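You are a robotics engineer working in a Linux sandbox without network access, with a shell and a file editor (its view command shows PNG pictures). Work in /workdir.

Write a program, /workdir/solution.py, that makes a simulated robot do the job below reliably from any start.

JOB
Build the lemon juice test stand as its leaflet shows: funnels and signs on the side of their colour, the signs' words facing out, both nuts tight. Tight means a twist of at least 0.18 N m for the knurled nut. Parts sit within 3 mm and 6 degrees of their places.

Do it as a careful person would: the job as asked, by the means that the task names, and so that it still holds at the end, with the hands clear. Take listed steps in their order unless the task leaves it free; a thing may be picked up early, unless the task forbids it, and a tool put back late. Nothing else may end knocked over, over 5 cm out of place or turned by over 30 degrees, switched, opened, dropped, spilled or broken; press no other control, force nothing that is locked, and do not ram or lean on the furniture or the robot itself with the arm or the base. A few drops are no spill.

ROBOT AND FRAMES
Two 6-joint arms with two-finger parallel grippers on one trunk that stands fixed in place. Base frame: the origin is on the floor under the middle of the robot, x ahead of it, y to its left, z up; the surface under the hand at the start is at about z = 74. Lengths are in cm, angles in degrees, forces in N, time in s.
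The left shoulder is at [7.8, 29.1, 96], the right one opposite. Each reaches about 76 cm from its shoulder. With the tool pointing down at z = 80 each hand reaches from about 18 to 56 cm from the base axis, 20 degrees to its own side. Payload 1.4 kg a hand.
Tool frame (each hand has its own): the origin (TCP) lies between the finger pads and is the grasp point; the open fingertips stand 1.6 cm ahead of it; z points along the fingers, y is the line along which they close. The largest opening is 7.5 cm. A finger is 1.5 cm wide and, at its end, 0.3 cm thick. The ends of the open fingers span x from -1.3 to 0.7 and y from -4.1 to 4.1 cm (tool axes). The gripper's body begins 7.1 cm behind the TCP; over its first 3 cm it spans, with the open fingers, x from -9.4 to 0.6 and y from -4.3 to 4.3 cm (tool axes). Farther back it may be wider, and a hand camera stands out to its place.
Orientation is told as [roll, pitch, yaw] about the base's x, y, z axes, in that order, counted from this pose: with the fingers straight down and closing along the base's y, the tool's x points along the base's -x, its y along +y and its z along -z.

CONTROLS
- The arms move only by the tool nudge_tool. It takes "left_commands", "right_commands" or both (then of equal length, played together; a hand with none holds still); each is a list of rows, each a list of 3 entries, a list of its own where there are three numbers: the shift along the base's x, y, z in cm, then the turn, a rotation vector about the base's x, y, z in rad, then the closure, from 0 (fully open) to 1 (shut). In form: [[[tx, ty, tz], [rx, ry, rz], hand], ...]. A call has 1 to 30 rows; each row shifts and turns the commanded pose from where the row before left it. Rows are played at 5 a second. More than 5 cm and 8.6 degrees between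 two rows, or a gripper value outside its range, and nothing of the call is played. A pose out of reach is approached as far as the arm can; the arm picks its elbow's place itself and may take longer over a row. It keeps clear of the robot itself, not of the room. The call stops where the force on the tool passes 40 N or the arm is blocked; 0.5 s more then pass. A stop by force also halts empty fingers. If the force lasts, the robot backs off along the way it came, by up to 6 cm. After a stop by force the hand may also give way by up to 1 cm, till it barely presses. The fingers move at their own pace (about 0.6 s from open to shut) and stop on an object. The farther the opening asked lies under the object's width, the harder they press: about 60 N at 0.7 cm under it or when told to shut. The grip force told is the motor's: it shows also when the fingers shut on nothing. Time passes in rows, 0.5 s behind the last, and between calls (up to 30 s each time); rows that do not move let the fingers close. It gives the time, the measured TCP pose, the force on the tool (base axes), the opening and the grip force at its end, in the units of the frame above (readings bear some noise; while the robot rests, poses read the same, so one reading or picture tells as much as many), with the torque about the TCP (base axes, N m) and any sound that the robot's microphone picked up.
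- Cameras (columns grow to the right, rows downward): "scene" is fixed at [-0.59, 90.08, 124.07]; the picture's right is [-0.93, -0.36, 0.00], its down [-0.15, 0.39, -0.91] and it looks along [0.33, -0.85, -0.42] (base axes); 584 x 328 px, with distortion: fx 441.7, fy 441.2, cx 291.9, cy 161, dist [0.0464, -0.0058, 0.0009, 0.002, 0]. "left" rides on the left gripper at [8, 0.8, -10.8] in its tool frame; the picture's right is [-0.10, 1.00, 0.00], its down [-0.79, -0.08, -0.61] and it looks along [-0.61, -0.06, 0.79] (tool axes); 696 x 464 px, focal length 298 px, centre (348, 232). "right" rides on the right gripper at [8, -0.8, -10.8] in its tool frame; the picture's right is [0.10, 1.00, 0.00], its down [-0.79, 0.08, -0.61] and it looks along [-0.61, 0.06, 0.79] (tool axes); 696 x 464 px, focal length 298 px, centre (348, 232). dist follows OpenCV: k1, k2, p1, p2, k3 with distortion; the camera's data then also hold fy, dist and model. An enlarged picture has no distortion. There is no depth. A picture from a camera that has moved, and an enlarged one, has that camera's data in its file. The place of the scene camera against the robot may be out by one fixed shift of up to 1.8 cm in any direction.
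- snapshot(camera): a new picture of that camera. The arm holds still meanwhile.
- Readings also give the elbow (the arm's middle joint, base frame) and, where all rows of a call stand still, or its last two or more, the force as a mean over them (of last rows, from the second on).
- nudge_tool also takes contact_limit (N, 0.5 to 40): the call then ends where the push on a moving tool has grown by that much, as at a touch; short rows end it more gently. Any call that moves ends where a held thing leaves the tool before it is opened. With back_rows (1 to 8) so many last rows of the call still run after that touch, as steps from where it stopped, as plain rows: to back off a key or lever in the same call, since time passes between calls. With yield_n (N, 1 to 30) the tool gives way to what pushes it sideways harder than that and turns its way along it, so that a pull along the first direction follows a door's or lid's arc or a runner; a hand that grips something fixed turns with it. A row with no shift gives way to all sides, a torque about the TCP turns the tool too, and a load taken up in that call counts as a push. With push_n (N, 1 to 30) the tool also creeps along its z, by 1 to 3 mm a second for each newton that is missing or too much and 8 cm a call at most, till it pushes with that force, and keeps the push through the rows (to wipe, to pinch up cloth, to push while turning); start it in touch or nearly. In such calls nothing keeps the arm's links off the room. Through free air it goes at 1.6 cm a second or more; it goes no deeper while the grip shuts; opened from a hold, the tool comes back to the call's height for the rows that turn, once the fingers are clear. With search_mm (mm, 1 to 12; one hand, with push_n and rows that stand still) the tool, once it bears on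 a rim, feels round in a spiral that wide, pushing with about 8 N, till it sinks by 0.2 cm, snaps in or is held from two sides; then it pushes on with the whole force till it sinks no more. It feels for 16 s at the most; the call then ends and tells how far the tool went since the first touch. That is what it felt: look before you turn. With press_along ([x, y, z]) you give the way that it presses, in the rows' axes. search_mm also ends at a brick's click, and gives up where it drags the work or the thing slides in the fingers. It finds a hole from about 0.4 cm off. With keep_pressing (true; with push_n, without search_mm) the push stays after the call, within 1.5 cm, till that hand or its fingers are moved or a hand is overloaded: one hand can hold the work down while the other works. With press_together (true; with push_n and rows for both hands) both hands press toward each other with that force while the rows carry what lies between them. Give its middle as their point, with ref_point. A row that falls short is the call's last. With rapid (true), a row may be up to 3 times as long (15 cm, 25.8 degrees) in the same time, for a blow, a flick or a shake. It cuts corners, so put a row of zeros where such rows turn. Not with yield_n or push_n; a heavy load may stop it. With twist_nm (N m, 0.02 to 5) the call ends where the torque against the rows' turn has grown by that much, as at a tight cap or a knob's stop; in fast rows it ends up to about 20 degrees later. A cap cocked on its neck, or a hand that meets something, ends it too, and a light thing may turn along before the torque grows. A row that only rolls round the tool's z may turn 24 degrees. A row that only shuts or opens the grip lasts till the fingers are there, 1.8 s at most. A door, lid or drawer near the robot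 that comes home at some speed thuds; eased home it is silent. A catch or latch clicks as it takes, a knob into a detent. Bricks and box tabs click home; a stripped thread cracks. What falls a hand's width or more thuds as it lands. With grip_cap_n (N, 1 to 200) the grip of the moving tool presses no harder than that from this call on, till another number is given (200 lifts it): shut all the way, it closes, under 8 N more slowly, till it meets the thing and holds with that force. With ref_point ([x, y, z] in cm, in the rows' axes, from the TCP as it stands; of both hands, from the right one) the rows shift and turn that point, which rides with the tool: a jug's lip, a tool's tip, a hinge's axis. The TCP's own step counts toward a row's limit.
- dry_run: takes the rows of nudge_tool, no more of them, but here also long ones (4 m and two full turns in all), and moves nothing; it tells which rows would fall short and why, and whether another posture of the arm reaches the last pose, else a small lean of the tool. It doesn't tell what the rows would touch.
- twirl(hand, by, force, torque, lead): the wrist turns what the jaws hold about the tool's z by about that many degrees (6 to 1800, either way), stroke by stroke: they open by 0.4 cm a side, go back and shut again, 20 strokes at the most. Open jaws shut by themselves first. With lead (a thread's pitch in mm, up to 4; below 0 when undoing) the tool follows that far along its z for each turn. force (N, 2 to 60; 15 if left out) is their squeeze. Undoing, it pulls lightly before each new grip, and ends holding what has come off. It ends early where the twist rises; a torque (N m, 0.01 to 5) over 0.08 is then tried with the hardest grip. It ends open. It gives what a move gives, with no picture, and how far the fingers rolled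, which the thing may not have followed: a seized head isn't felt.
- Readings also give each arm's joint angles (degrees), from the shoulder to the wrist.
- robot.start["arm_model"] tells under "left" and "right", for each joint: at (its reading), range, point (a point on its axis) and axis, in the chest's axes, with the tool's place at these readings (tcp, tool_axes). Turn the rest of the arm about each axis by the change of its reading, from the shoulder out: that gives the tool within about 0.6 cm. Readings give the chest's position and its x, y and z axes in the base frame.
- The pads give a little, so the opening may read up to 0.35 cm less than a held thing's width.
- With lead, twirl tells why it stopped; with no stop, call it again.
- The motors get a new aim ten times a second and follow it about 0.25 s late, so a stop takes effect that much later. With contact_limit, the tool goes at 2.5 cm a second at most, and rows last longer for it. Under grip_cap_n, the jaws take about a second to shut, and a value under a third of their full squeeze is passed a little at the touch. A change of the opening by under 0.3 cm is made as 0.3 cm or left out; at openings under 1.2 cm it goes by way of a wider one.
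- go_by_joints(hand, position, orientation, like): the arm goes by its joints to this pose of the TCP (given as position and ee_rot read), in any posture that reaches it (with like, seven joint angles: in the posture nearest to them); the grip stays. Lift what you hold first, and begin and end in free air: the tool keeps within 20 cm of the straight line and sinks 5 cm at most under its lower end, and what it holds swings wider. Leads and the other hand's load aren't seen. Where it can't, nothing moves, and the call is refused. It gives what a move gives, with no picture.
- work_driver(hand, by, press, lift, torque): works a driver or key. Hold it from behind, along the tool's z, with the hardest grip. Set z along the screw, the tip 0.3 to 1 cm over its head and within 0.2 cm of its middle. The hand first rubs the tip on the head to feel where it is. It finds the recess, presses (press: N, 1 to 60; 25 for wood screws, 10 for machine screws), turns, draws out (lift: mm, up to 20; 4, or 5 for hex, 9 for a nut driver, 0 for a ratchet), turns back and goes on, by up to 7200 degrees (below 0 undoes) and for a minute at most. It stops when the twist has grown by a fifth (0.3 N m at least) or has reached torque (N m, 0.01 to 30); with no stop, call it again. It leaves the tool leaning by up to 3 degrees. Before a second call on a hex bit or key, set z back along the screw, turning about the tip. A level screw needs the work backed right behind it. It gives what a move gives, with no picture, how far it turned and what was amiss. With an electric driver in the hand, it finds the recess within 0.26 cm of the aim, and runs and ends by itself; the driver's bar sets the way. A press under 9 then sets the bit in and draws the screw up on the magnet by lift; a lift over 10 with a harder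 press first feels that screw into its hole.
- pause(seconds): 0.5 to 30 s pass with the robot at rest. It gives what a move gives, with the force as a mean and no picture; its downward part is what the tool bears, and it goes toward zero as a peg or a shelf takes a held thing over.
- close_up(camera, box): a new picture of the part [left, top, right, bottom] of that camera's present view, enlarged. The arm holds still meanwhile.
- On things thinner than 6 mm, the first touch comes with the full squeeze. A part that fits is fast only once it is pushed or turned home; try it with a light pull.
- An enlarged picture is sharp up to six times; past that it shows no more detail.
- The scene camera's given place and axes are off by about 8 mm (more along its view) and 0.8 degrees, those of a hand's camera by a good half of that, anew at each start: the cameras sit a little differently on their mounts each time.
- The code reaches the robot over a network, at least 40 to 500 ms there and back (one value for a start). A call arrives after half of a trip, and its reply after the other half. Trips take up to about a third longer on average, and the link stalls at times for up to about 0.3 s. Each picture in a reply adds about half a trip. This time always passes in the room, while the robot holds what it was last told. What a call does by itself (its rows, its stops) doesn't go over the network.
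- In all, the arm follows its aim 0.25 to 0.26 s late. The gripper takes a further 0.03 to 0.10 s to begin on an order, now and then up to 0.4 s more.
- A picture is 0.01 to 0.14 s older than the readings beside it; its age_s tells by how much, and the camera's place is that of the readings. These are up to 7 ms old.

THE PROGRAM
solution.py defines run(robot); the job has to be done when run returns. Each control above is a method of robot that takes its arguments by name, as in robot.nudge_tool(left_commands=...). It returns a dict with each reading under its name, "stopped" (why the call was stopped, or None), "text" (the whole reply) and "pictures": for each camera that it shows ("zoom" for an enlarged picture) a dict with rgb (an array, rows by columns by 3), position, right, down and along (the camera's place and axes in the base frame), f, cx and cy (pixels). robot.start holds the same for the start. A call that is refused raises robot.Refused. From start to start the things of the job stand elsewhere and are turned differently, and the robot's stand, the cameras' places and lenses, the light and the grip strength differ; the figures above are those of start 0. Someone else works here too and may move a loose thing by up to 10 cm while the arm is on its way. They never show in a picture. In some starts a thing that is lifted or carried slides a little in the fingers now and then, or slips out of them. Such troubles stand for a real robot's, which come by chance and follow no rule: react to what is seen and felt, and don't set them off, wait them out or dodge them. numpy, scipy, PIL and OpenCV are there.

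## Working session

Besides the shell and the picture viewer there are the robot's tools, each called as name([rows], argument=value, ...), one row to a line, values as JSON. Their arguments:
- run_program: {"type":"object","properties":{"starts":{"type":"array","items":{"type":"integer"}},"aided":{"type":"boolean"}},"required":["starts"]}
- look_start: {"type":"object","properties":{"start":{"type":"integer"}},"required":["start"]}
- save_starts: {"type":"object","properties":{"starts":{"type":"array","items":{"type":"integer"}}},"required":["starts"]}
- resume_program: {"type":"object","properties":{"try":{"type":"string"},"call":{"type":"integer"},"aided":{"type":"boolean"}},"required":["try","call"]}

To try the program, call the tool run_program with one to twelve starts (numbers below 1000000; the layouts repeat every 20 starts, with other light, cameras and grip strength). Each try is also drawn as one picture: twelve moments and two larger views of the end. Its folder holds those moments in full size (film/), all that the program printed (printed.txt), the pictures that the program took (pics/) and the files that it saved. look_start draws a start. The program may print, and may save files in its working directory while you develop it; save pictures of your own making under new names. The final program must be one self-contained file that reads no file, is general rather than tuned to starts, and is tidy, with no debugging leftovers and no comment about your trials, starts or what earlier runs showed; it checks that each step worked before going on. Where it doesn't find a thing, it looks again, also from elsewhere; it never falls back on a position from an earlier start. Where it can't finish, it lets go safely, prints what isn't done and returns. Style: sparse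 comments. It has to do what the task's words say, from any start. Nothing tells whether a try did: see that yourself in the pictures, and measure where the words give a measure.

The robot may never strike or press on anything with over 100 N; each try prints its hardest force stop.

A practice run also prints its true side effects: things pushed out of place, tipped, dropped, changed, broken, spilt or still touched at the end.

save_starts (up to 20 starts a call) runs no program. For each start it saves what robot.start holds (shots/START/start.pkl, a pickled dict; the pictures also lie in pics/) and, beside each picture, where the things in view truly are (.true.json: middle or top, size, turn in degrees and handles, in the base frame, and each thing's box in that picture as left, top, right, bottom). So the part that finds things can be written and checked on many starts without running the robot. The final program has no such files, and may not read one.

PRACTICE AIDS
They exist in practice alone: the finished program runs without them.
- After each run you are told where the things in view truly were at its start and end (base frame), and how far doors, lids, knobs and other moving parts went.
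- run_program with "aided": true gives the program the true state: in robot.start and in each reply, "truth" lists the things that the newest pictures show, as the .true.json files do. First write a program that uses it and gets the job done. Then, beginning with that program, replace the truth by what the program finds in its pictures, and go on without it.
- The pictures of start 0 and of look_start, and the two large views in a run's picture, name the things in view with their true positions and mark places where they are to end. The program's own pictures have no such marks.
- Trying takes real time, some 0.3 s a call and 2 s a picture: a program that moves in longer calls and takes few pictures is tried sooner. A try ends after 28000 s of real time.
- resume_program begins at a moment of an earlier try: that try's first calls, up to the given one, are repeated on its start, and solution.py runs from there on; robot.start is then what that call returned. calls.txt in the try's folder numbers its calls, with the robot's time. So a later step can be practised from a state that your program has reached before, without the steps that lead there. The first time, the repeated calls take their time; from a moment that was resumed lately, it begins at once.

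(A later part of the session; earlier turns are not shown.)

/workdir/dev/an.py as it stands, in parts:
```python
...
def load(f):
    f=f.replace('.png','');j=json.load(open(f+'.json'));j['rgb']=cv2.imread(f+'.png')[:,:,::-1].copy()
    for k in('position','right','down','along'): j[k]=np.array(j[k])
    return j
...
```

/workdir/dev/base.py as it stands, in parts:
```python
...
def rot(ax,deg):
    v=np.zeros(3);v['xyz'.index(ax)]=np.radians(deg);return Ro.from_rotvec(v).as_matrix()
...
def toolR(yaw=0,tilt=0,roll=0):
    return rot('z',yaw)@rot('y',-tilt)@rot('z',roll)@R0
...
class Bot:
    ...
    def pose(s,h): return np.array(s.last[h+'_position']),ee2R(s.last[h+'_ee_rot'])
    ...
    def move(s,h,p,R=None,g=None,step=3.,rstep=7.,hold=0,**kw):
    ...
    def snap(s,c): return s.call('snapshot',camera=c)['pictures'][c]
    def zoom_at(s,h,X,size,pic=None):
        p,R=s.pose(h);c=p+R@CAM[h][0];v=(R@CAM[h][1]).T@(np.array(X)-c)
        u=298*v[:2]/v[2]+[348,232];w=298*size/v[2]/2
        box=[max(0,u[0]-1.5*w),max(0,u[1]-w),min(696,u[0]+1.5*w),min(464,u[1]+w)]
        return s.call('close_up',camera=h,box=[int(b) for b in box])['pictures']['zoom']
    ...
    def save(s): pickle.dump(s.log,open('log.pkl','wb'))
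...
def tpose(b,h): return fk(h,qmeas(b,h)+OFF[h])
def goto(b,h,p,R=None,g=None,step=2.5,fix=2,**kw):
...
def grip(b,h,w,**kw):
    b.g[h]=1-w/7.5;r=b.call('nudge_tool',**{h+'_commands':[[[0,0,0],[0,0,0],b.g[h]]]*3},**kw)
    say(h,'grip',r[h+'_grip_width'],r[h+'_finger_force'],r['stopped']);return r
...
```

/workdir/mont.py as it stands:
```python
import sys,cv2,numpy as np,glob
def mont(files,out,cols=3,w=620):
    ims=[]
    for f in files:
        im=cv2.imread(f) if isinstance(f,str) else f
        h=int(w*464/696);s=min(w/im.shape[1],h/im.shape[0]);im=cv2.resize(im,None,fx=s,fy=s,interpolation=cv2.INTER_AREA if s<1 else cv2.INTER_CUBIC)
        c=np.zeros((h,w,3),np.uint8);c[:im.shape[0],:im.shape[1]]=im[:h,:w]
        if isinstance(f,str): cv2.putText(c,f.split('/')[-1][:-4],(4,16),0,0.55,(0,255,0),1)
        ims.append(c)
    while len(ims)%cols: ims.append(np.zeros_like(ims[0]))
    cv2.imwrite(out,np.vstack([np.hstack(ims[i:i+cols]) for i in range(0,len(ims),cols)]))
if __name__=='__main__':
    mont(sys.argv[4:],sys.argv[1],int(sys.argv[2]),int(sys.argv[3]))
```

View /workdir/v/a.png

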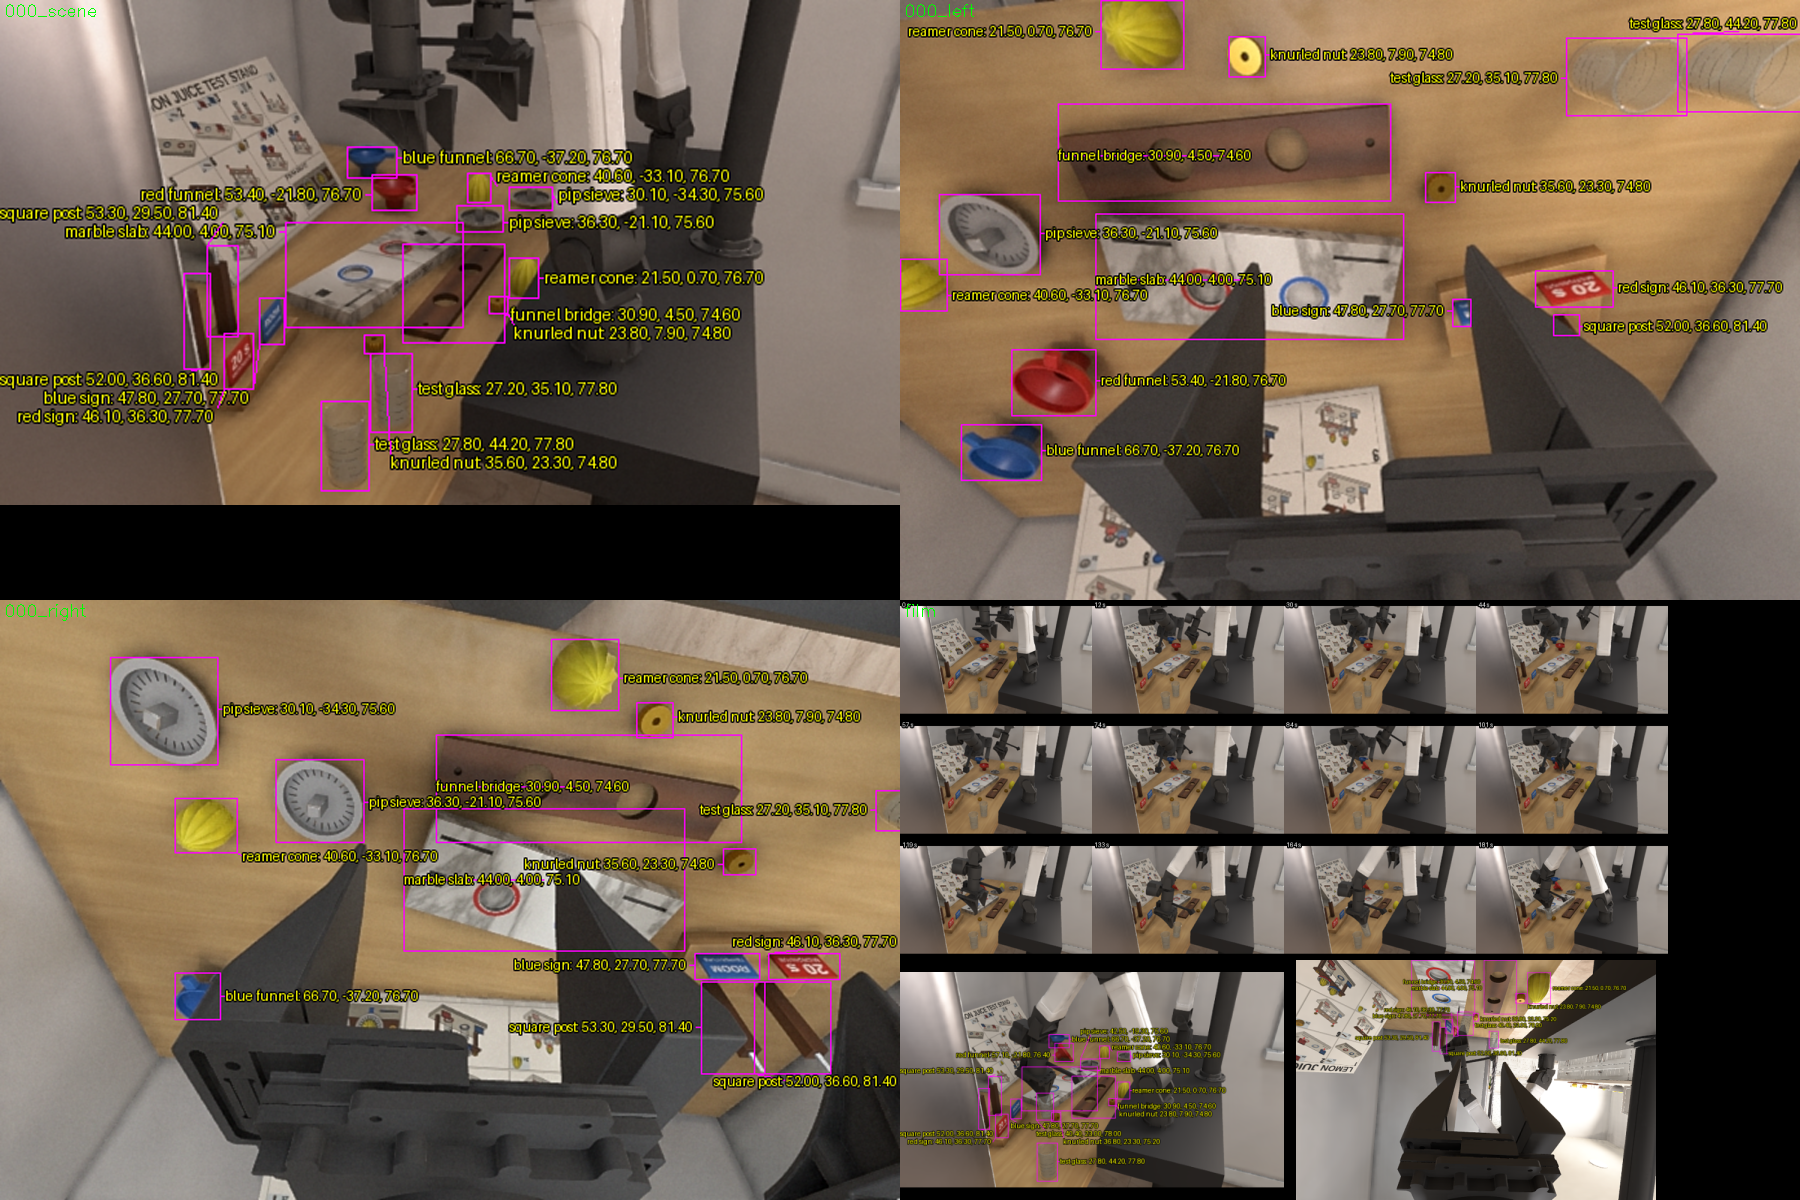

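View /workdir/v/lay.png

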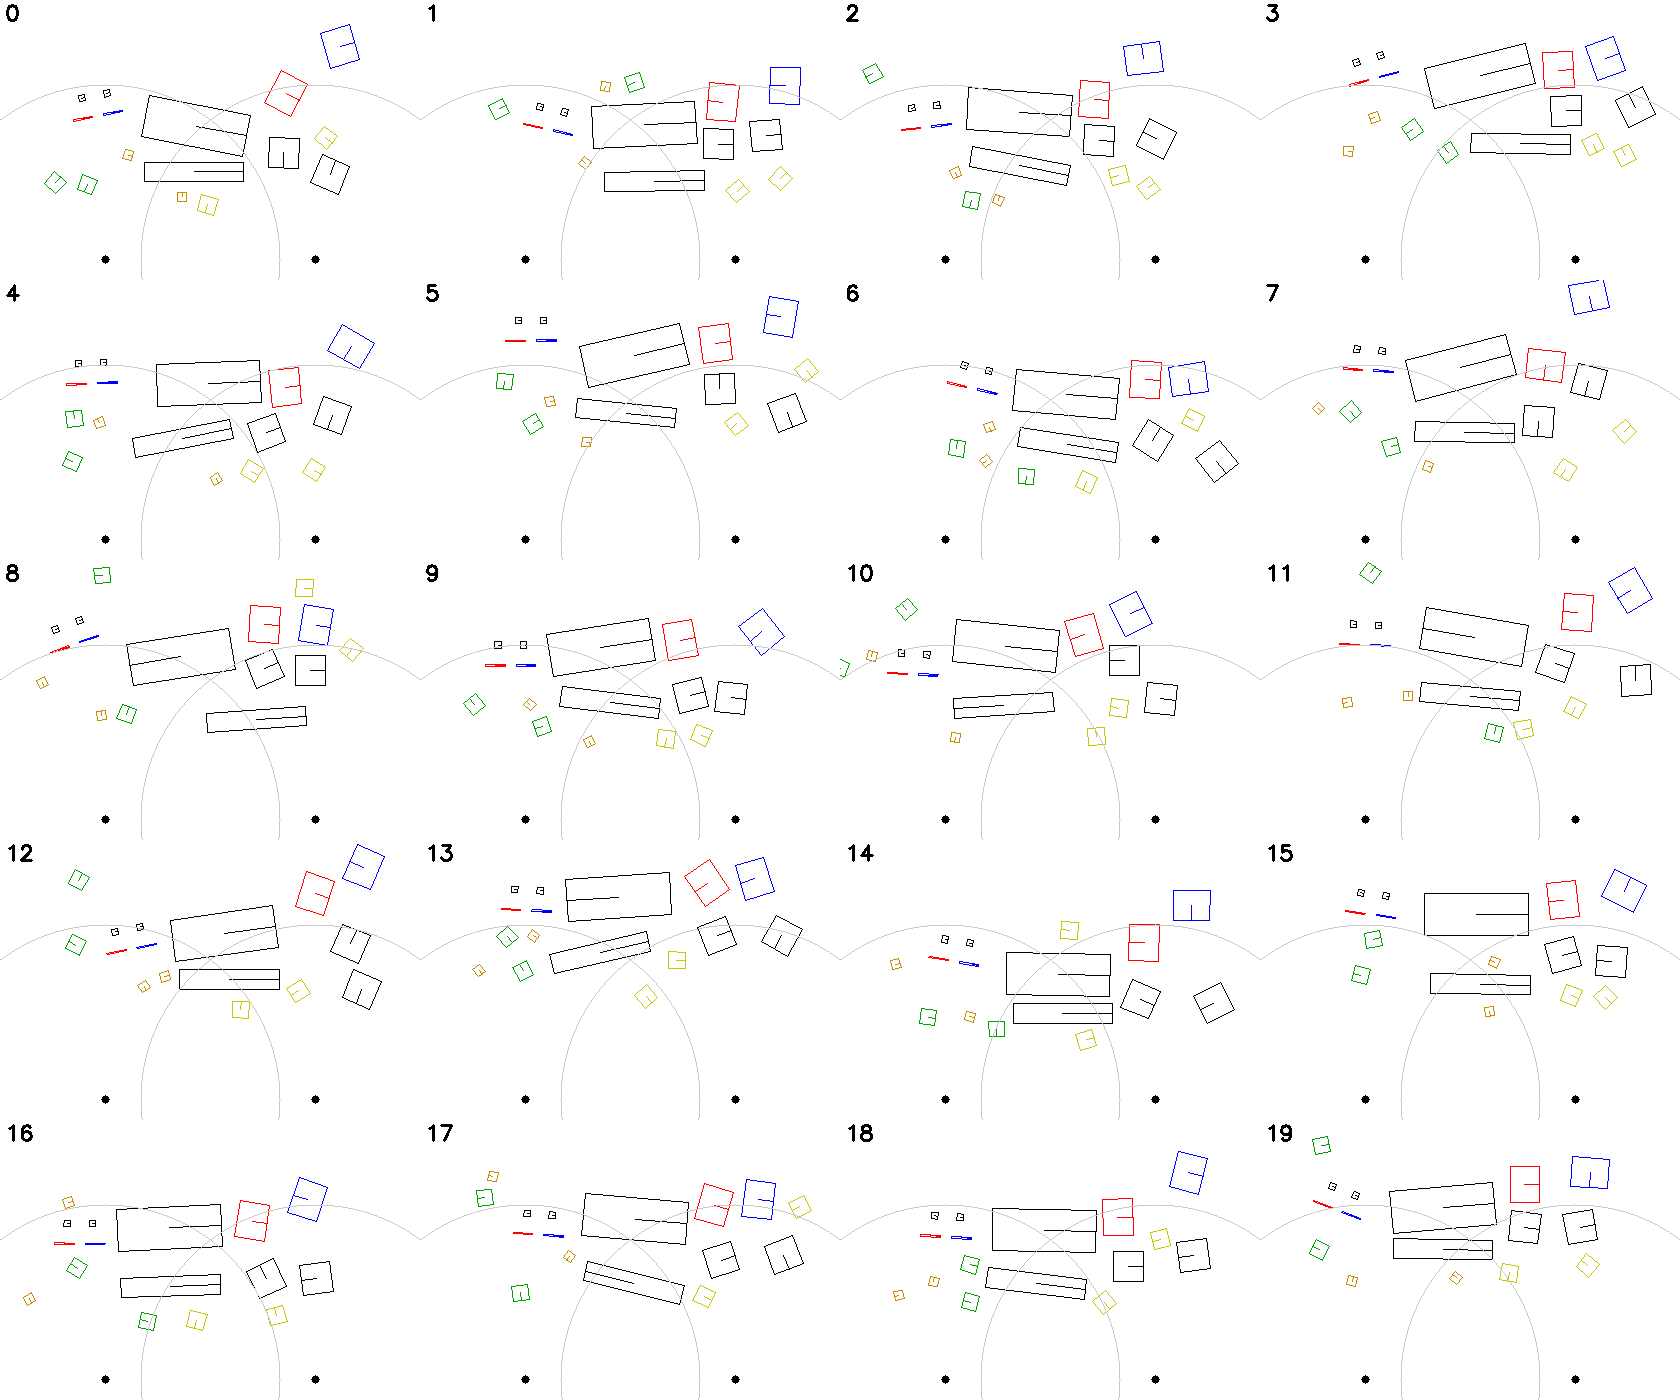

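```bash
cd /workdir && python3 -c "
import pickle,cv2
from mont import mont
d=pickle.load(open('shots/0/start.pkl','rb'))
for h in ('left','right'):
    m=d['arm_model'][h]
    print(m if not isinstance(m,dict) else {k:(v if k!='joints' else [(j['at'],j['range']) for j in v]) for k,v in m.items()})
print(d.keys())
ims=[pickle.load(open(f'shots/{i}/start.pkl','rb'))['pictures']['right' if i%2 else 'left']['rgb'][:,:,::-1].copy() for i in range(20)]
mont(ims,'v/a.png',5,380)
L=pickle.load(open('runs/004_start0/log.pkl','rb'))
for n,kw,r,c in L:
    if n=='close_up': p=r['pictures']['zoom'];print(kw['box'],p['rgb'].shape,p['f'],p['cx'],p['cy'])
print(L[1][2]['text'])
"
```

```text
{'at': [27.27, 9.63, 0.0, 90.13, 79.65, 88.68, 26.74], 'range': [[-148.0, 173.0], [-88.0, 118.0], [0.0, 0.0], [2.0, 175.0], [-88.0, 88.0], [2.0, 178.0], [-118.0, 118.0]], 'point': [[6.0, 30.0, -4.09], [7.78, 29.08, 0.0], [7.78, 29.08, 0.0], [11.7, 27.06, 26.03], [34.07, 15.53, 27.79], [37.65, 13.69, 20.43], [34.13, 15.41, 16.86]], 'axis': [[0.0, 0.0, -1.0], [0.4582, 0.8889, 0.0], [0.0, 0.0, 0.0], [0.4582, 0.8889, 0.0], [0.4582, 0.8889, 0.0], [0.8888, -0.4582, 0.0104], [0.0013, 0.0252, 0.9997]], 'slides': [False, False, False, False, False, False, False], 'tcp': [29.72, 15.12, 3.77], 'tool_axes': [[-1.0, 0.0094, 0.0011], [0.0094, 0.9996, -0.0252], [-0.0013, -0.0252, -0.9997]]}
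{'at': [42.16, 12.49, 0.0, 85.64, 81.18, 89.07, 41.07], 'range': [[-148.0, 173.0], [-88.0, 118.0], [0.0, 0.0], [2.0, 175.0], [-88.0, 88.0], [2.0, 178.0], [-118.0, 118.0]], 'point': [[6.0, -30.0, -4.09], [7.48, -28.66, 0.0], [7.48, -28.66, 0.0], [11.71, -24.82, 25.78], [30.32, -7.98, 28.25], [33.31, -5.27, 20.9], [30.38, -7.85, 17.32]], 'axis': [[0.0, 0.0, 1.0], [-0.6712, 0.7413, 0.0], [0.0, 0.0, 0.0], [-0.6712, 0.7413, 0.0], [-0.6712, 0.7413, 0.0], [-0.7412, -0.6712, -0.012], [-0.0021, 0.0201, -0.9998]], 'slides': [False, False, False, False, False, False, False], 'tcp': [25.95, -7.67, 4.23], 'tool_axes': [[-0.9998, -0.0192, 0.0017], [-0.0192, 0.9996, 0.0202], [-0.0021, 0.0201, -0.9998]]}
dict_keys(['stopped', 'text', 'time_s', 'left_position', 'left_ee_rot', 'left_contact_force', 'left_torque', 'left_grip_width', 'left_finger_force', 'left_joint angles', 'left_elbow', 'right_position', 'right_ee_rot', 'right_contact_force', 'right_torque', 'right_grip_width', 'right_finger_force', 'right_joint angles', 'right_elbow', 'chest position', 'chest axes', 'pictures', 'arm_model'])
[245, 91, 436, 218] (464, 696, 3) 1087.5 375.3 514.4
[247, 95, 443, 226] (464, 696, 3) 1057.1 358.6 485.3
[270, 98, 430, 204] (464, 696, 3) 1298.2 339.3 584.3
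[266, 104, 426, 211] (464, 696, 3) 1294.2 356.7 555.1
[224, 30, 486, 205] (464, 696, 3) 791.3 329.4 535.6
[225, 93, 470, 256] (464, 696, 3) 847.8 349.4 395.3
[227, 90, 468, 251] (464, 696, 3) 860.1 349.4 409.2
[188, 34, 526, 259] (464, 696, 3) 614.5 329.5 408.1
[181, 51, 521, 278] (464, 696, 3) 610.0 341.9 370.0
[206, 43, 491, 234] (464, 696, 3) 725.0 346.8 459.1
[207, 71, 485, 255] (464, 696, 3) 747.2 353.0 404.7
[261, 82, 438, 201] (464, 696, 3) 1163.6 342.2 584.9
[312, 139, 396, 194] (464, 696, 3) 2472.8 298.3 774.7
[312, 131, 397, 188] (464, 696, 3) 2429.4 295.1 822.2
time_s: 0.9
left_position: [29.74, 15.15, 99.76]
left_ee_rot: [-1.5, 0.0, -0.5]
left_contact_force: [0.2, 0.0, 0.5]
left_mean force: [0.09, 0.26, 0.01]
left_torque: [-0.01, 0.0, -0.02]
left_grip_width: 7.5
left_finger_force: 0.0
left_joint angles: [27.2, 9.6, 0.0, 90.1, 79.6, 88.7, 26.7]
left_elbow: [11.68, 27.08, 121.99]
right_position: [25.94, -7.65, 100.24]
right_ee_rot: [1.2, 0.1, 1.1]
right_contact_force: [0.1, -0.3, -0.1]
right_mean force: [-0.21, 0.28, -0.11]
right_torque: [0.04, -0.03, 0.01]
right_grip_width: 7.5
right_finger_force: 0.0
right_joint angles: [42.2, 12.5, 0.0, 85.6, 81.2, 89.0, 41.1]
right_elbow: [11.68, -24.8, 121.8]
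right joints allow a turn about the tool's z of: [70.0, -170.0]
chest position: [0.0, -0.01, 95.98]
chest axes: [[1.0, 0.0, 0.0], [0.0, 1.0, 0.0], [0.0, 0.0, 1.0]]
```

View /workdir/v/a.png

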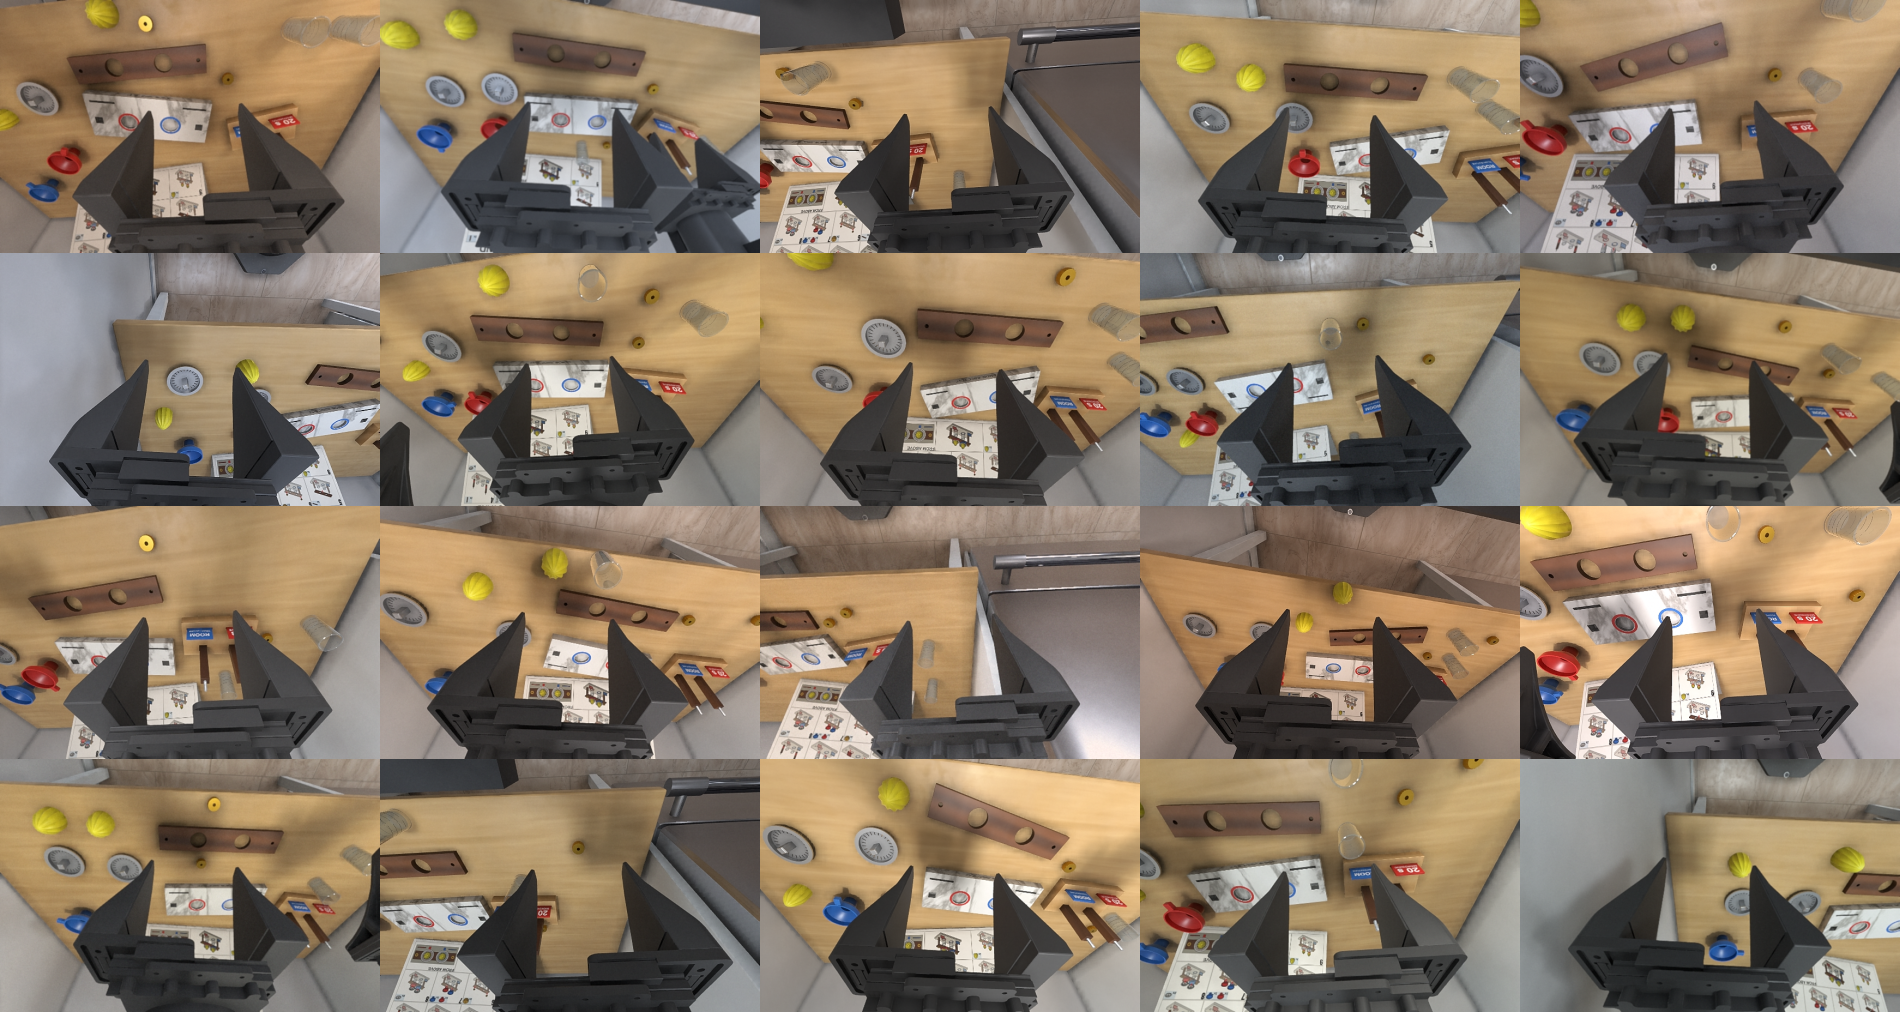

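```bash
cd /workdir && cat > dev/e8.py <<'EOF'
def run(robot):
    b=Bot(robot);h='left';SH=np.array([1.3,0,0])
    Rs=rot('z',-101);c=np.array([44,4,76.2]);W=lambda x,y,z:c+Rs@[x,y,z]-SH
    R=toolR(-11,22)
    goto(b,h,W(-13.9,1,8)+[0,0,6],R,g=1-2.6/7.5)
    tip=R@[0,0,1.6]
    goto(b,h,W(-13.9,1,1)-tip,R,fix=3);b.zoom_at(h,W(-13.9,1,0),10)
    goto(b,h,W(-13.9,1,-.9)-tip,R,fix=2);b.zoom_at(h,W(-13.9,1,0),10)
    grip(b,h,0)
    for d in(1,2,3,4,5,6,7,8,9):
        p,Rr=b.cmd[h];b.move(h,p+Rs@[1,0,0]-[0,0,.05],hold=1)
    b.snap(h);b.snap('scene')
    p,Rr=b.pose(h);b.move(h,p,Rr,hold=2)
    grip(b,h,2.6)
    goto(b,h,tpose(b,h)[0]+[0,0,15],R,fix=0);b.snap(h)
    b.save()
EOF
cat dev/base.py dev/e8.py > solution.py
```

```text
(no output)
```

run_program(starts=[0])

```text
start 0: the program ran to its end; ended at 37 s after 28 calls; force stops 0; side effects: none; picture: runs/012_start0/film.png
truly, at the start (base frame, cm): marble slab middle [44.0, 4.0, 75.1], turned -101.0 degrees; funnel bridge middle [30.9, 4.5, 74.6], turned -90.0 degrees; square post middle [52.0, 36.6, 81.4], turned -79.0 degrees; test glass middle [27.8, 44.2, 77.8], turned -43.0 degrees; blue sign middle [47.8, 27.7, 77.7], turned -79.0 degrees; blue funnel middle [66.7, -37.2, 76.7], turned -74.0 degrees; pip sieve middle [36.3, -21.1, 75.6], turned 177.0 degrees; reamer cone middle [21.5, 0.7, 76.7], turned 163.0 degrees; square post middle [53.3, 29.5, 81.4], turned -79.0 degrees; test glass middle [27.2, 35.1, 77.8], turned 159.0 degrees; red sign middle [46.1, 36.3, 77.7], turned -79.0 degrees; red funnel middle [53.4, -21.8, 76.7], turned -118.0 degrees; pip sieve middle [30.1, -34.3, 75.6], turned -23.0 degrees; reamer cone middle [40.6, -33.1, 76.7], turned -130.0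 degrees; knurled nut middle [35.6, 23.3, 74.8], turned -103.0 degrees; knurled nut middle [23.8, 7.9, 74.8], turned 1.0 degrees
truly, at the end (base frame, cm): marble slab middle [44.0, 3.4, 75.1], turned -101.0 degrees; funnel bridge middle [30.9, 4.5, 74.6], turned -90.0 degrees; square post middle [52.0, 36.6, 81.4], turned -79.0 degrees; test glass middle [27.8, 44.2, 77.8], turned -43.0 degrees; blue sign middle [47.8, 27.7, 77.7], turned -79.0 degrees; blue funnel middle [66.7, -37.2, 76.7], turned -74.0 degrees; pip sieve middle [36.3, -21.1, 75.6], turned 177.0 degrees; reamer cone middle [21.5, 0.7, 76.7], turned 163.0 degrees; square post middle [53.3, 29.5, 81.4], turned -79.0 degrees; test glass middle [27.2, 35.1, 77.8], turned 159.0 degrees; red sign middle [46.1, 36.3, 77.7], turned -79.0 degrees; red funnel middle [53.4, -21.8, 76.7], turned -118.0 degrees; pip sieve middle [30.1, -34.3, 75.6], turned -23.0 degrees; reamer cone middle [40.6, -33.1, 76.7], turned -130.0 degrees; knurled nut middle [35.6, 23.3, 74.8], turned -103.0 degrees; knurled nut middle [23.8, 7.9, 74.8], turned 1.0 degrees
```

```bash
cd /workdir && cat runs/012_start0/say.txt && python3 mont.py v/a.png 3 600 $(ls runs/012_start0/pics/*.png | tail -5)
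```

```text
left t 6.4 to [46.33 17.45 90.2 ] err [ 0.09 -0.13  0.19] [-0.2 -0.3 -0.1] F [-1.6, -0.3, 1.7] w 2.62 0.0 None 2
left t 13.1 to [45.75 17.57 78.68] err [ 0.25 -0.1   0.21] [-0.  -0.4 -0. ] F [0.5, -0.1, 0.7] w 2.62 0.0 None 3
left t 17.6 to [45.75 17.57 76.78] err [ 0.17 -0.1   0.47] [ 0.1 -0.1 -0. ] F [-1.6, -0.1, 7.5] w 2.62 0.1 None 2
left grip 1.31 60.3 None
left t 20.6 cmd [46.8  15.91 76.41] err [0.54 0.9  1.47] [ 0.4 -0.8  0. ] F [-2.5, 4.7, 8.1] w 1.31 59.8 None real 0.5 []
left t 21.7 cmd [46.61 14.93 76.36] err [0.67 1.73 1.49] [ 1.5 -1.1  0.3] F [-5.4, 7.8, 7.8] w 1.33 60.2 None real 0.5 []
left t 22.9 cmd [46.42 13.94 76.31] err [0.84 2.57 1.55] [ 2.7 -1.6  0.7] F [-5.1, 8.9, 7.5] w 1.33 59.8 None real 0.7 []
left t 24.0 cmd [46.23 12.96 76.26] err [0.98 3.42 1.61] [ 4.2 -2.1  1.3] F [-6.0, 11.8, 8.2] w 1.34 59.4 None real 0.6 []
left t 25.1 cmd [46.04 11.98 76.21] err [1.11 4.25 1.68] [ 6.  -2.5  2. ] F [-7.0, 13.5, 9.2] w 1.34 60.4 None real 0.6 []
left t 26.2 cmd [45.85 11.   76.16] err [1.3  5.08 1.72] [ 7.6 -2.6  2.7] F [-6.8, 14.3, 9.2] w 1.34 60.3 None real 0.6 []
left t 27.4 cmd [45.66 10.02 76.11] err [1.44 5.91 1.79] [ 9.4 -3.   3.3] F [-5.0, 15.8, 8.7] w 1.34 60.0 None real 0.6 []
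left t 28.5 cmd [45.46  9.04 76.06] err [1.57 6.42 1.88] [10.7 -3.5  3.8] F [-3.9, 16.2, 8.4] w 1.34 60.1 None real 0.9 []
left t 29.6 cmd [45.27  8.05 76.01] err [1.78 7.06 1.91] [12.7 -3.8  4.2] F [-4.6, 16.4, 8.7] w 1.34 60.1 None real 0.7 []
left t 32.0 cmd [47.05 15.11 77.92] err [0.13 0.65 0.18] [ 1.  -0.   0.5] F [-1.1, 1.6, 0.9] w 1.34 60.0 None real 1.0 []
left grip 2.62 0.0 None
left t 36.4 to [45.87 17.1  92.75] err [-0.   -0.   -0.42] [0.3 0.3 0.1] F [-0.3, -0.2, -3.2] w 2.66 0.0 None 0
```

View /workdir/v/a.png

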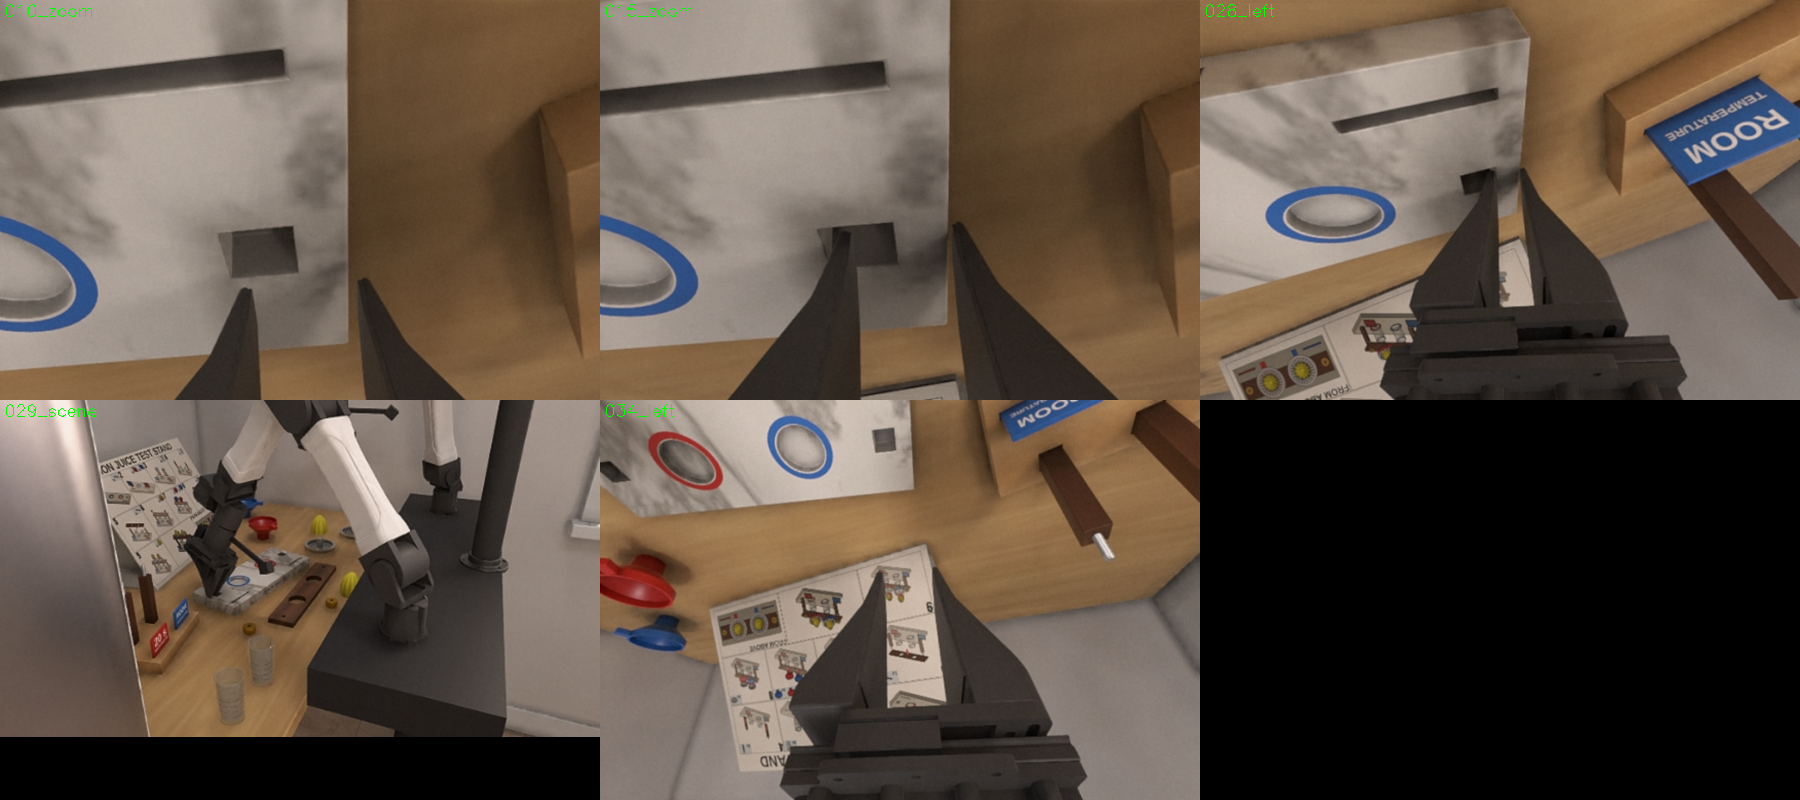

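```bash
cd /workdir && python3 - <<'EOF'
s=open('dev/e8.py').read()
s=s.replace("for d in(1,2,3,4,5,6,7,8,9):","p,Rr=b.cmd[h];b.move(h,p+[0,0,1.6])\n    for d in range(7):").replace("p+Rs@[1,0,0]-[0,0,.05]","p+Rs@[1.9,0,0]")
open('dev/e8.py','w').write(s)
EOF
cat dev/base.py dev/e8.py > solution.py
```

```text
(no output)
```

run_program(starts=[0])

```text
start 0: the program ran to its end; ended at 33 s after 26 calls; force stops 0; side effects: none; picture: runs/013_start0/film.png
truly, at the start (base frame, cm): marble slab middle [44.0, 4.0, 75.1], turned -101.0 degrees; funnel bridge middle [30.9, 4.5, 74.6], turned -90.0 degrees; square post middle [52.0, 36.6, 81.4], turned -79.0 degrees; test glass middle [27.8, 44.2, 77.8], turned -43.0 degrees; blue sign middle [47.8, 27.7, 77.7], turned -79.0 degrees; blue funnel middle [66.7, -37.2, 76.7], turned -74.0 degrees; pip sieve middle [36.3, -21.1, 75.6], turned 177.0 degrees; reamer cone middle [21.5, 0.7, 76.7], turned 163.0 degrees; square post middle [53.3, 29.5, 81.4], turned -79.0 degrees; test glass middle [27.2, 35.1, 77.8], turned 159.0 degrees; red sign middle [46.1, 36.3, 77.7], turned -79.0 degrees; red funnel middle [53.4, -21.8, 76.7], turned -118.0 degrees; pip sieve middle [30.1, -34.3, 75.6], turned -23.0 degrees; reamer cone middle [40.6, -33.1, 76.7], turned -130.0 degrees; knurled nut middle [35.6, 23.3, 74.8], turned -103.0 degrees; knurled nut middle [23.8, 7.9, 74.8], turned 1.0 degrees
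truly, at the end (base frame, cm): marble slab middle [43.2, 0.0, 75.1], turned -99.0 degrees; funnel bridge middle [30.9, 4.5, 74.6], turned -90.0 degrees; square post middle [52.0, 36.6, 81.4], turned -79.0 degrees; test glass middle [27.8, 44.2, 77.8], turned -43.0 degrees; blue sign middle [47.8, 27.7, 77.7], turned -79.0 degrees; blue funnel middle [66.7, -37.2, 76.7], turned -74.0 degrees; pip sieve middle [36.3, -21.1, 75.6], turned 177.0 degrees; reamer cone middle [21.5, 0.7, 76.7], turned 163.0 degrees; square post middle [53.3, 29.5, 81.4], turned -79.0 degrees; test glass middle [27.2, 35.1, 77.8], turned 159.0 degrees; red sign middle [46.1, 36.3, 77.7], turned -79.0 degrees; red funnel middle [53.4, -21.8, 76.7], turned -118.0 degrees; pip sieve middle [30.1, -34.3, 75.6], turned -23.0 degrees; reamer cone middle [40.6, -33.1, 76.7], turned -130.0 degrees; knurled nut middle [35.6, 23.3, 74.8], turned -103.0 degrees; knurled nut middle [23.8, 7.9, 74.8], turned 1.0 degrees
```

```bash
cd /workdir && tail -13 runs/013_start0/say.txt
```

```text
left t 16.0 to [45.75 17.57 76.78] err [ 0.22 -0.18  0.48] [ 0.1  0.  -0.1] F [-2.5, 0.3, 7.2] w 2.62 0.0 None 2
left grip 1.31 60.4 None
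left t 18.8 cmd [46.99 16.89 78.06] err [ 0.5   0.1  -0.03] [ 0.5 -0.8  0.1] F [-1.1, -1.1, 1.8] w 1.31 60.3 None real 0.7 []
left t 19.9 cmd [46.63 15.02 78.06] err [0.75 1.64 0.  ] [ 1.3 -1.   0.3] F [-2.1, 4.7, 0.0] w 1.33 59.7 None real 0.8 []
left t 21.0 cmd [46.27 13.16 78.06] err [ 0.99  3.23 -0.04] [ 3.8 -1.7  1.2] F [-3.8, 11.3, 0.1] w 1.33 60.6 None real 0.7 []
left t 22.1 cmd [45.9  11.29 78.06] err [0.94 4.31 0.01] [ 5.8 -1.9  2.6] F [-3.6, 10.5, -0.3] w 1.34 59.9 None real 0.7 []
left t 23.2 cmd [45.54  9.43 78.06] err [0.94 5.08 0.04] [ 7.4 -1.7  3.4] F [-3.8, 13.6, -0.3] w 1.34 60.0 None real 0.7 []
left t 24.4 cmd [45.18  7.56 78.06] err [0.99 5.72 0.05] [ 9.  -1.9  3.8] F [-3.7, 12.9, 5.3] w 1.33 60.3 None real 0.7 []
left t 25.5 cmd [44.82  5.7  78.06] err [1.07 6.33 0.07] [10.6 -1.7  3.4] F [-1.9, 12.9, -1.1] w 1.31 60.3 None real 1.0 []
left t 26.6 cmd [44.45  3.83 78.06] err [0.22 2.56 0.52] [ 1.6 -0.5 -0.1] F [0.9, -0.8, 0.5] w 0.0 42.6 stopped in row 1 (left hand): the held thing left the tool; the commanded pose is now the measured one real 0.5 []
left t 28.6 cmd [44.67  6.39 78.58] err [0.08 1.47 0.04] [ 0.4 -0.1 -0.4] F [4.2, -5.4, 0.2] w 0.0 42.9 None real 0.6 []
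left grip 2.59 0.0 None
left t 33.0 to [43.72  9.86 93.15] err [0.11 2.46 0.16] [1.7 0.1 0.1] F [0.3, -1.1, -3.0] w 2.59 0.2 None 0
```

```bash
cd /workdir && cat > dev/e8.py <<'EOF'
def run(robot):
    b=Bot(robot);h='left';SH=np.array([1.3,0,0])
    Rs=rot('z',-101);c=np.array([44,4,76.2]);W=lambda x,y,z:c+Rs@[x,y,z]-SH
    R=toolR(-11,22)
    goto(b,h,W(-16,0,8)+[0,0,6],R,g=1,fix=0)
    tip=R@[0,0,1.6]
    goto(b,h,W(-15.8,0,1)-tip,R,fix=1)
    goto(b,h,W(-15.8,0,-1.3)-tip,R,fix=1)
    for d in range(8):
        p,Rr=b.cmd[h];b.move(h,p+Rs@[1.9,0,0],Ro.from_rotvec(Rs@[0,-.02,0]).as_matrix()@Rr,hold=1)
    p,Rr=b.pose(h);b.move(h,p-Rs@[1,0,0],Rr,hold=2)
    goto(b,h,tpose(b,h)[0]+[0,0,15],R,fix=0);b.snap(h)
    b.save()
EOF
cat dev/base.py dev/e8.py > solution.py
```

```text
(no output)
```

run_program(starts=[0])

```text
start 0: the program ran to its end; ended at 25 s after 16 calls; force stops 0; side effects: none; picture: runs/014_start0/film.png
truly, at the start (base frame, cm): marble slab middle [44.0, 4.0, 75.1], turned -101.0 degrees; funnel bridge middle [30.9, 4.5, 74.6], turned -90.0 degrees; square post middle [52.0, 36.6, 81.4], turned -79.0 degrees; test glass middle [27.8, 44.2, 77.8], turned -43.0 degrees; blue sign middle [47.8, 27.7, 77.7], turned -79.0 degrees; blue funnel middle [66.7, -37.2, 76.7], turned -74.0 degrees; pip sieve middle [36.3, -21.1, 75.6], turned 177.0 degrees; reamer cone middle [21.5, 0.7, 76.7], turned 163.0 degrees; square post middle [53.3, 29.5, 81.4], turned -79.0 degrees; test glass middle [27.2, 35.1, 77.8], turned 159.0 degrees; red sign middle [46.1, 36.3, 77.7], turned -79.0 degrees; red funnel middle [53.4, -21.8, 76.7], turned -118.0 degrees; pip sieve middle [30.1, -34.3, 75.6], turned -23.0 degrees; reamer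 cone middle [40.6, -33.1, 76.7], turned -130.0 degrees; knurled nut middle [35.6, 23.3, 74.8], turned -103.0 degrees; knurled nut middle [23.8, 7.9, 74.8], turned 1.0 degrees
truly, at the end (base frame, cm): marble slab middle [43.4, -0.7, 75.1], turned -104.0 degrees; funnel bridge middle [30.9, 4.5, 74.6], turned -90.0 degrees; square post middle [52.0, 36.6, 81.4], turned -79.0 degrees; test glass middle [27.8, 44.2, 77.8], turned -43.0 degrees; blue sign middle [47.8, 27.7, 77.7], turned -79.0 degrees; blue funnel middle [66.7, -37.2, 76.7], turned -74.0 degrees; pip sieve middle [36.3, -21.1, 75.6], turned 177.0 degrees; reamer cone middle [21.5, 0.7, 76.7], turned 163.0 degrees; square post middle [53.3, 29.5, 81.4], turned -79.0 degrees; test glass middle [27.2, 35.1, 77.8], turned 159.0 degrees; red sign middle [46.1, 36.3, 77.7], turned -79.0 degrees; red funnel middle [53.4, -21.8, 76.7], turned -118.0 degrees; pip sieve middle [30.1, -34.3, 75.6], turned -23.0 degrees; reamer cone middle [40.6, -33.1, 76.7], turned -130.0 degrees; knurled nut middle [35.6, 23.3, 74.8], turned -103.0 degrees; knurled nut middle [23.8, 7.9, 74.8], turned 1.0 degrees
```

```bash
cd /workdir && tail -13 runs/014_start0/say.txt
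```

```text
left t 3.4 to [45.75 19.71 90.2 ] err [ 0.1  -0.16  0.33] [ 0.1 -0.1 -0.1] F [-0.6, -0.3, 2.4] w 0.0 46.0 None 0
left t 7.5 to [45.13 19.62 78.68] err [ 0.21 -0.04  0.38] [-0.  -0.4 -0.1] F [0.5, -1.6, 3.0] w 0.0 46.1 None 1
left t 10.3 to [45.13 19.62 76.38] err [ 0.33 -0.13  0.35] [-0.2 -0.6 -0. ] F [0.3, 0.0, 2.8] w 0.0 46.3 None 1
left t 11.5 cmd [46.03 17.11 76.08] err [0.67 0.99 1.13] [ 1.5 -1.5  0.1] F [-1.7, 3.1, 5.0] w 0.0 45.8 None real 0.3 []
left t 12.6 cmd [45.67 15.24 76.08] err [0.99 2.64 1.13] [ 4.  -2.1  1.7] F [-3.5, 7.5, 4.3] w 0.0 46.2 None real 0.6 []
left t 13.7 cmd [45.31 13.38 76.08] err [1.31 4.33 1.15] [ 6.9 -2.9  2.5] F [-5.1, 11.2, 7.2] w 0.0 46.0 None real 0.5 []
left t 14.8 cmd [44.94 11.51 76.08] err [1.66 6.04 1.13] [10.1 -3.   4.1] F [-5.3, 15.4, 7.1] w 0.0 45.2 None real 0.5 []
left t 15.9 cmd [44.58  9.65 76.08] err [2.03 7.07 1.16] [12.6 -3.7  5.3] F [-1.3, 14.5, 2.5] w 0.0 45.9 None real 0.6 []
left t 17.1 cmd [44.22  7.78 76.08] err [2.35 7.84 1.17] [14.2 -4.3  5.7] F [-3.6, 17.0, 8.7] w 0.0 46.0 None real 0.7 []
left t 18.2 cmd [43.86  5.92 76.08] err [2.67 8.37 1.2 ] [15.2 -4.7  6.2] F [-2.9, 18.9, 10.4] w 0.0 46.2 None real 0.9 []
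left t 19.3 cmd [43.49  4.05 76.08] err [3.03 8.8  1.23] [16.1 -5.1  6.6] F [-2.7, 19.6, 10.1] w 0.0 46.0 None real 0.7 []
left t 21.2 cmd [46.71 13.83 77.31] err [ 0.17 -0.24  0.11] [ 0.4 -0.2  0.5] F [1.6, -2.5, 0.4] w 0.0 45.8 None real 0.9 []
left t 24.2 to [45.58 14.52 91.87] err [ 0.11 -0.07 -0.44] [ 0.3  0.2 -0. ] F [-0.2, -0.4, -3.6] w 0.0 46.2 None 0
```

```bash
cd /workdir && sed -i 's/range(8)/range(10)/' dev/e8.py && cat dev/base.py dev/e8.py > solution.py
```

```text
(no output)
```

run_program(starts=[0])

```text
start 0: the program ran to its end; ended at 27 s after 18 calls; force stops 0; side effects: none; picture: runs/015_start0/film.png
truly, at the start (base frame, cm): marble slab middle [44.0, 4.0, 75.1], turned -101.0 degrees; funnel bridge middle [30.9, 4.5, 74.6], turned -90.0 degrees; square post middle [52.0, 36.6, 81.4], turned -79.0 degrees; test glass middle [27.8, 44.2, 77.8], turned -43.0 degrees; blue sign middle [47.8, 27.7, 77.7], turned -79.0 degrees; blue funnel middle [66.7, -37.2, 76.7], turned -74.0 degrees; pip sieve middle [36.3, -21.1, 75.6], turned 177.0 degrees; reamer cone middle [21.5, 0.7, 76.7], turned 163.0 degrees; square post middle [53.3, 29.5, 81.4], turned -79.0 degrees; test glass middle [27.2, 35.1, 77.8], turned 159.0 degrees; red sign middle [46.1, 36.3, 77.7], turned -79.0 degrees; red funnel middle [53.4, -21.8, 76.7], turned -118.0 degrees; pip sieve middle [30.1, -34.3, 75.6], turned -23.0 degrees; reamer cone middle [40.6, -33.1, 76.7], turned -130.0 degrees; knurled nut middle [35.6, 23.3, 74.8], turned -103.0 degrees; knurled nut middle [23.8, 7.9, 74.8], turned 1.0 degrees
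truly, at the end (base frame, cm): marble slab middle [42.9, -3.7, 75.1], turned -105.0 degrees; funnel bridge middle [30.9, 4.5, 74.6], turned -90.0 degrees; square post middle [52.0, 36.6, 81.4], turned -79.0 degrees; test glass middle [27.8, 44.2, 77.8], turned -43.0 degrees; blue sign middle [47.8, 27.7, 77.7], turned -79.0 degrees; blue funnel middle [66.7, -37.2, 76.7], turned -74.0 degrees; pip sieve middle [36.1, -21.6, 75.6], turned 176.0 degrees; reamer cone middle [21.5, 0.7, 76.7], turned 163.0 degrees; square post middle [53.3, 29.5, 81.4], turned -79.0 degrees; test glass middle [27.2, 35.1, 77.8], turned 159.0 degrees; red sign middle [46.1, 36.3, 77.7], turned -79.0 degrees; red funnel middle [53.4, -21.8, 76.7], turned -118.0 degrees; pip sieve middle [30.1, -34.3, 75.6], turned -23.0 degrees; reamer cone middle [40.6, -33.1, 76.7], turned -130.0 degrees; knurled nut middle [35.6, 23.3, 74.8], turned -103.0 degrees; knurled nut middle [23.8, 7.9, 74.8], turned 1.0 degrees
```

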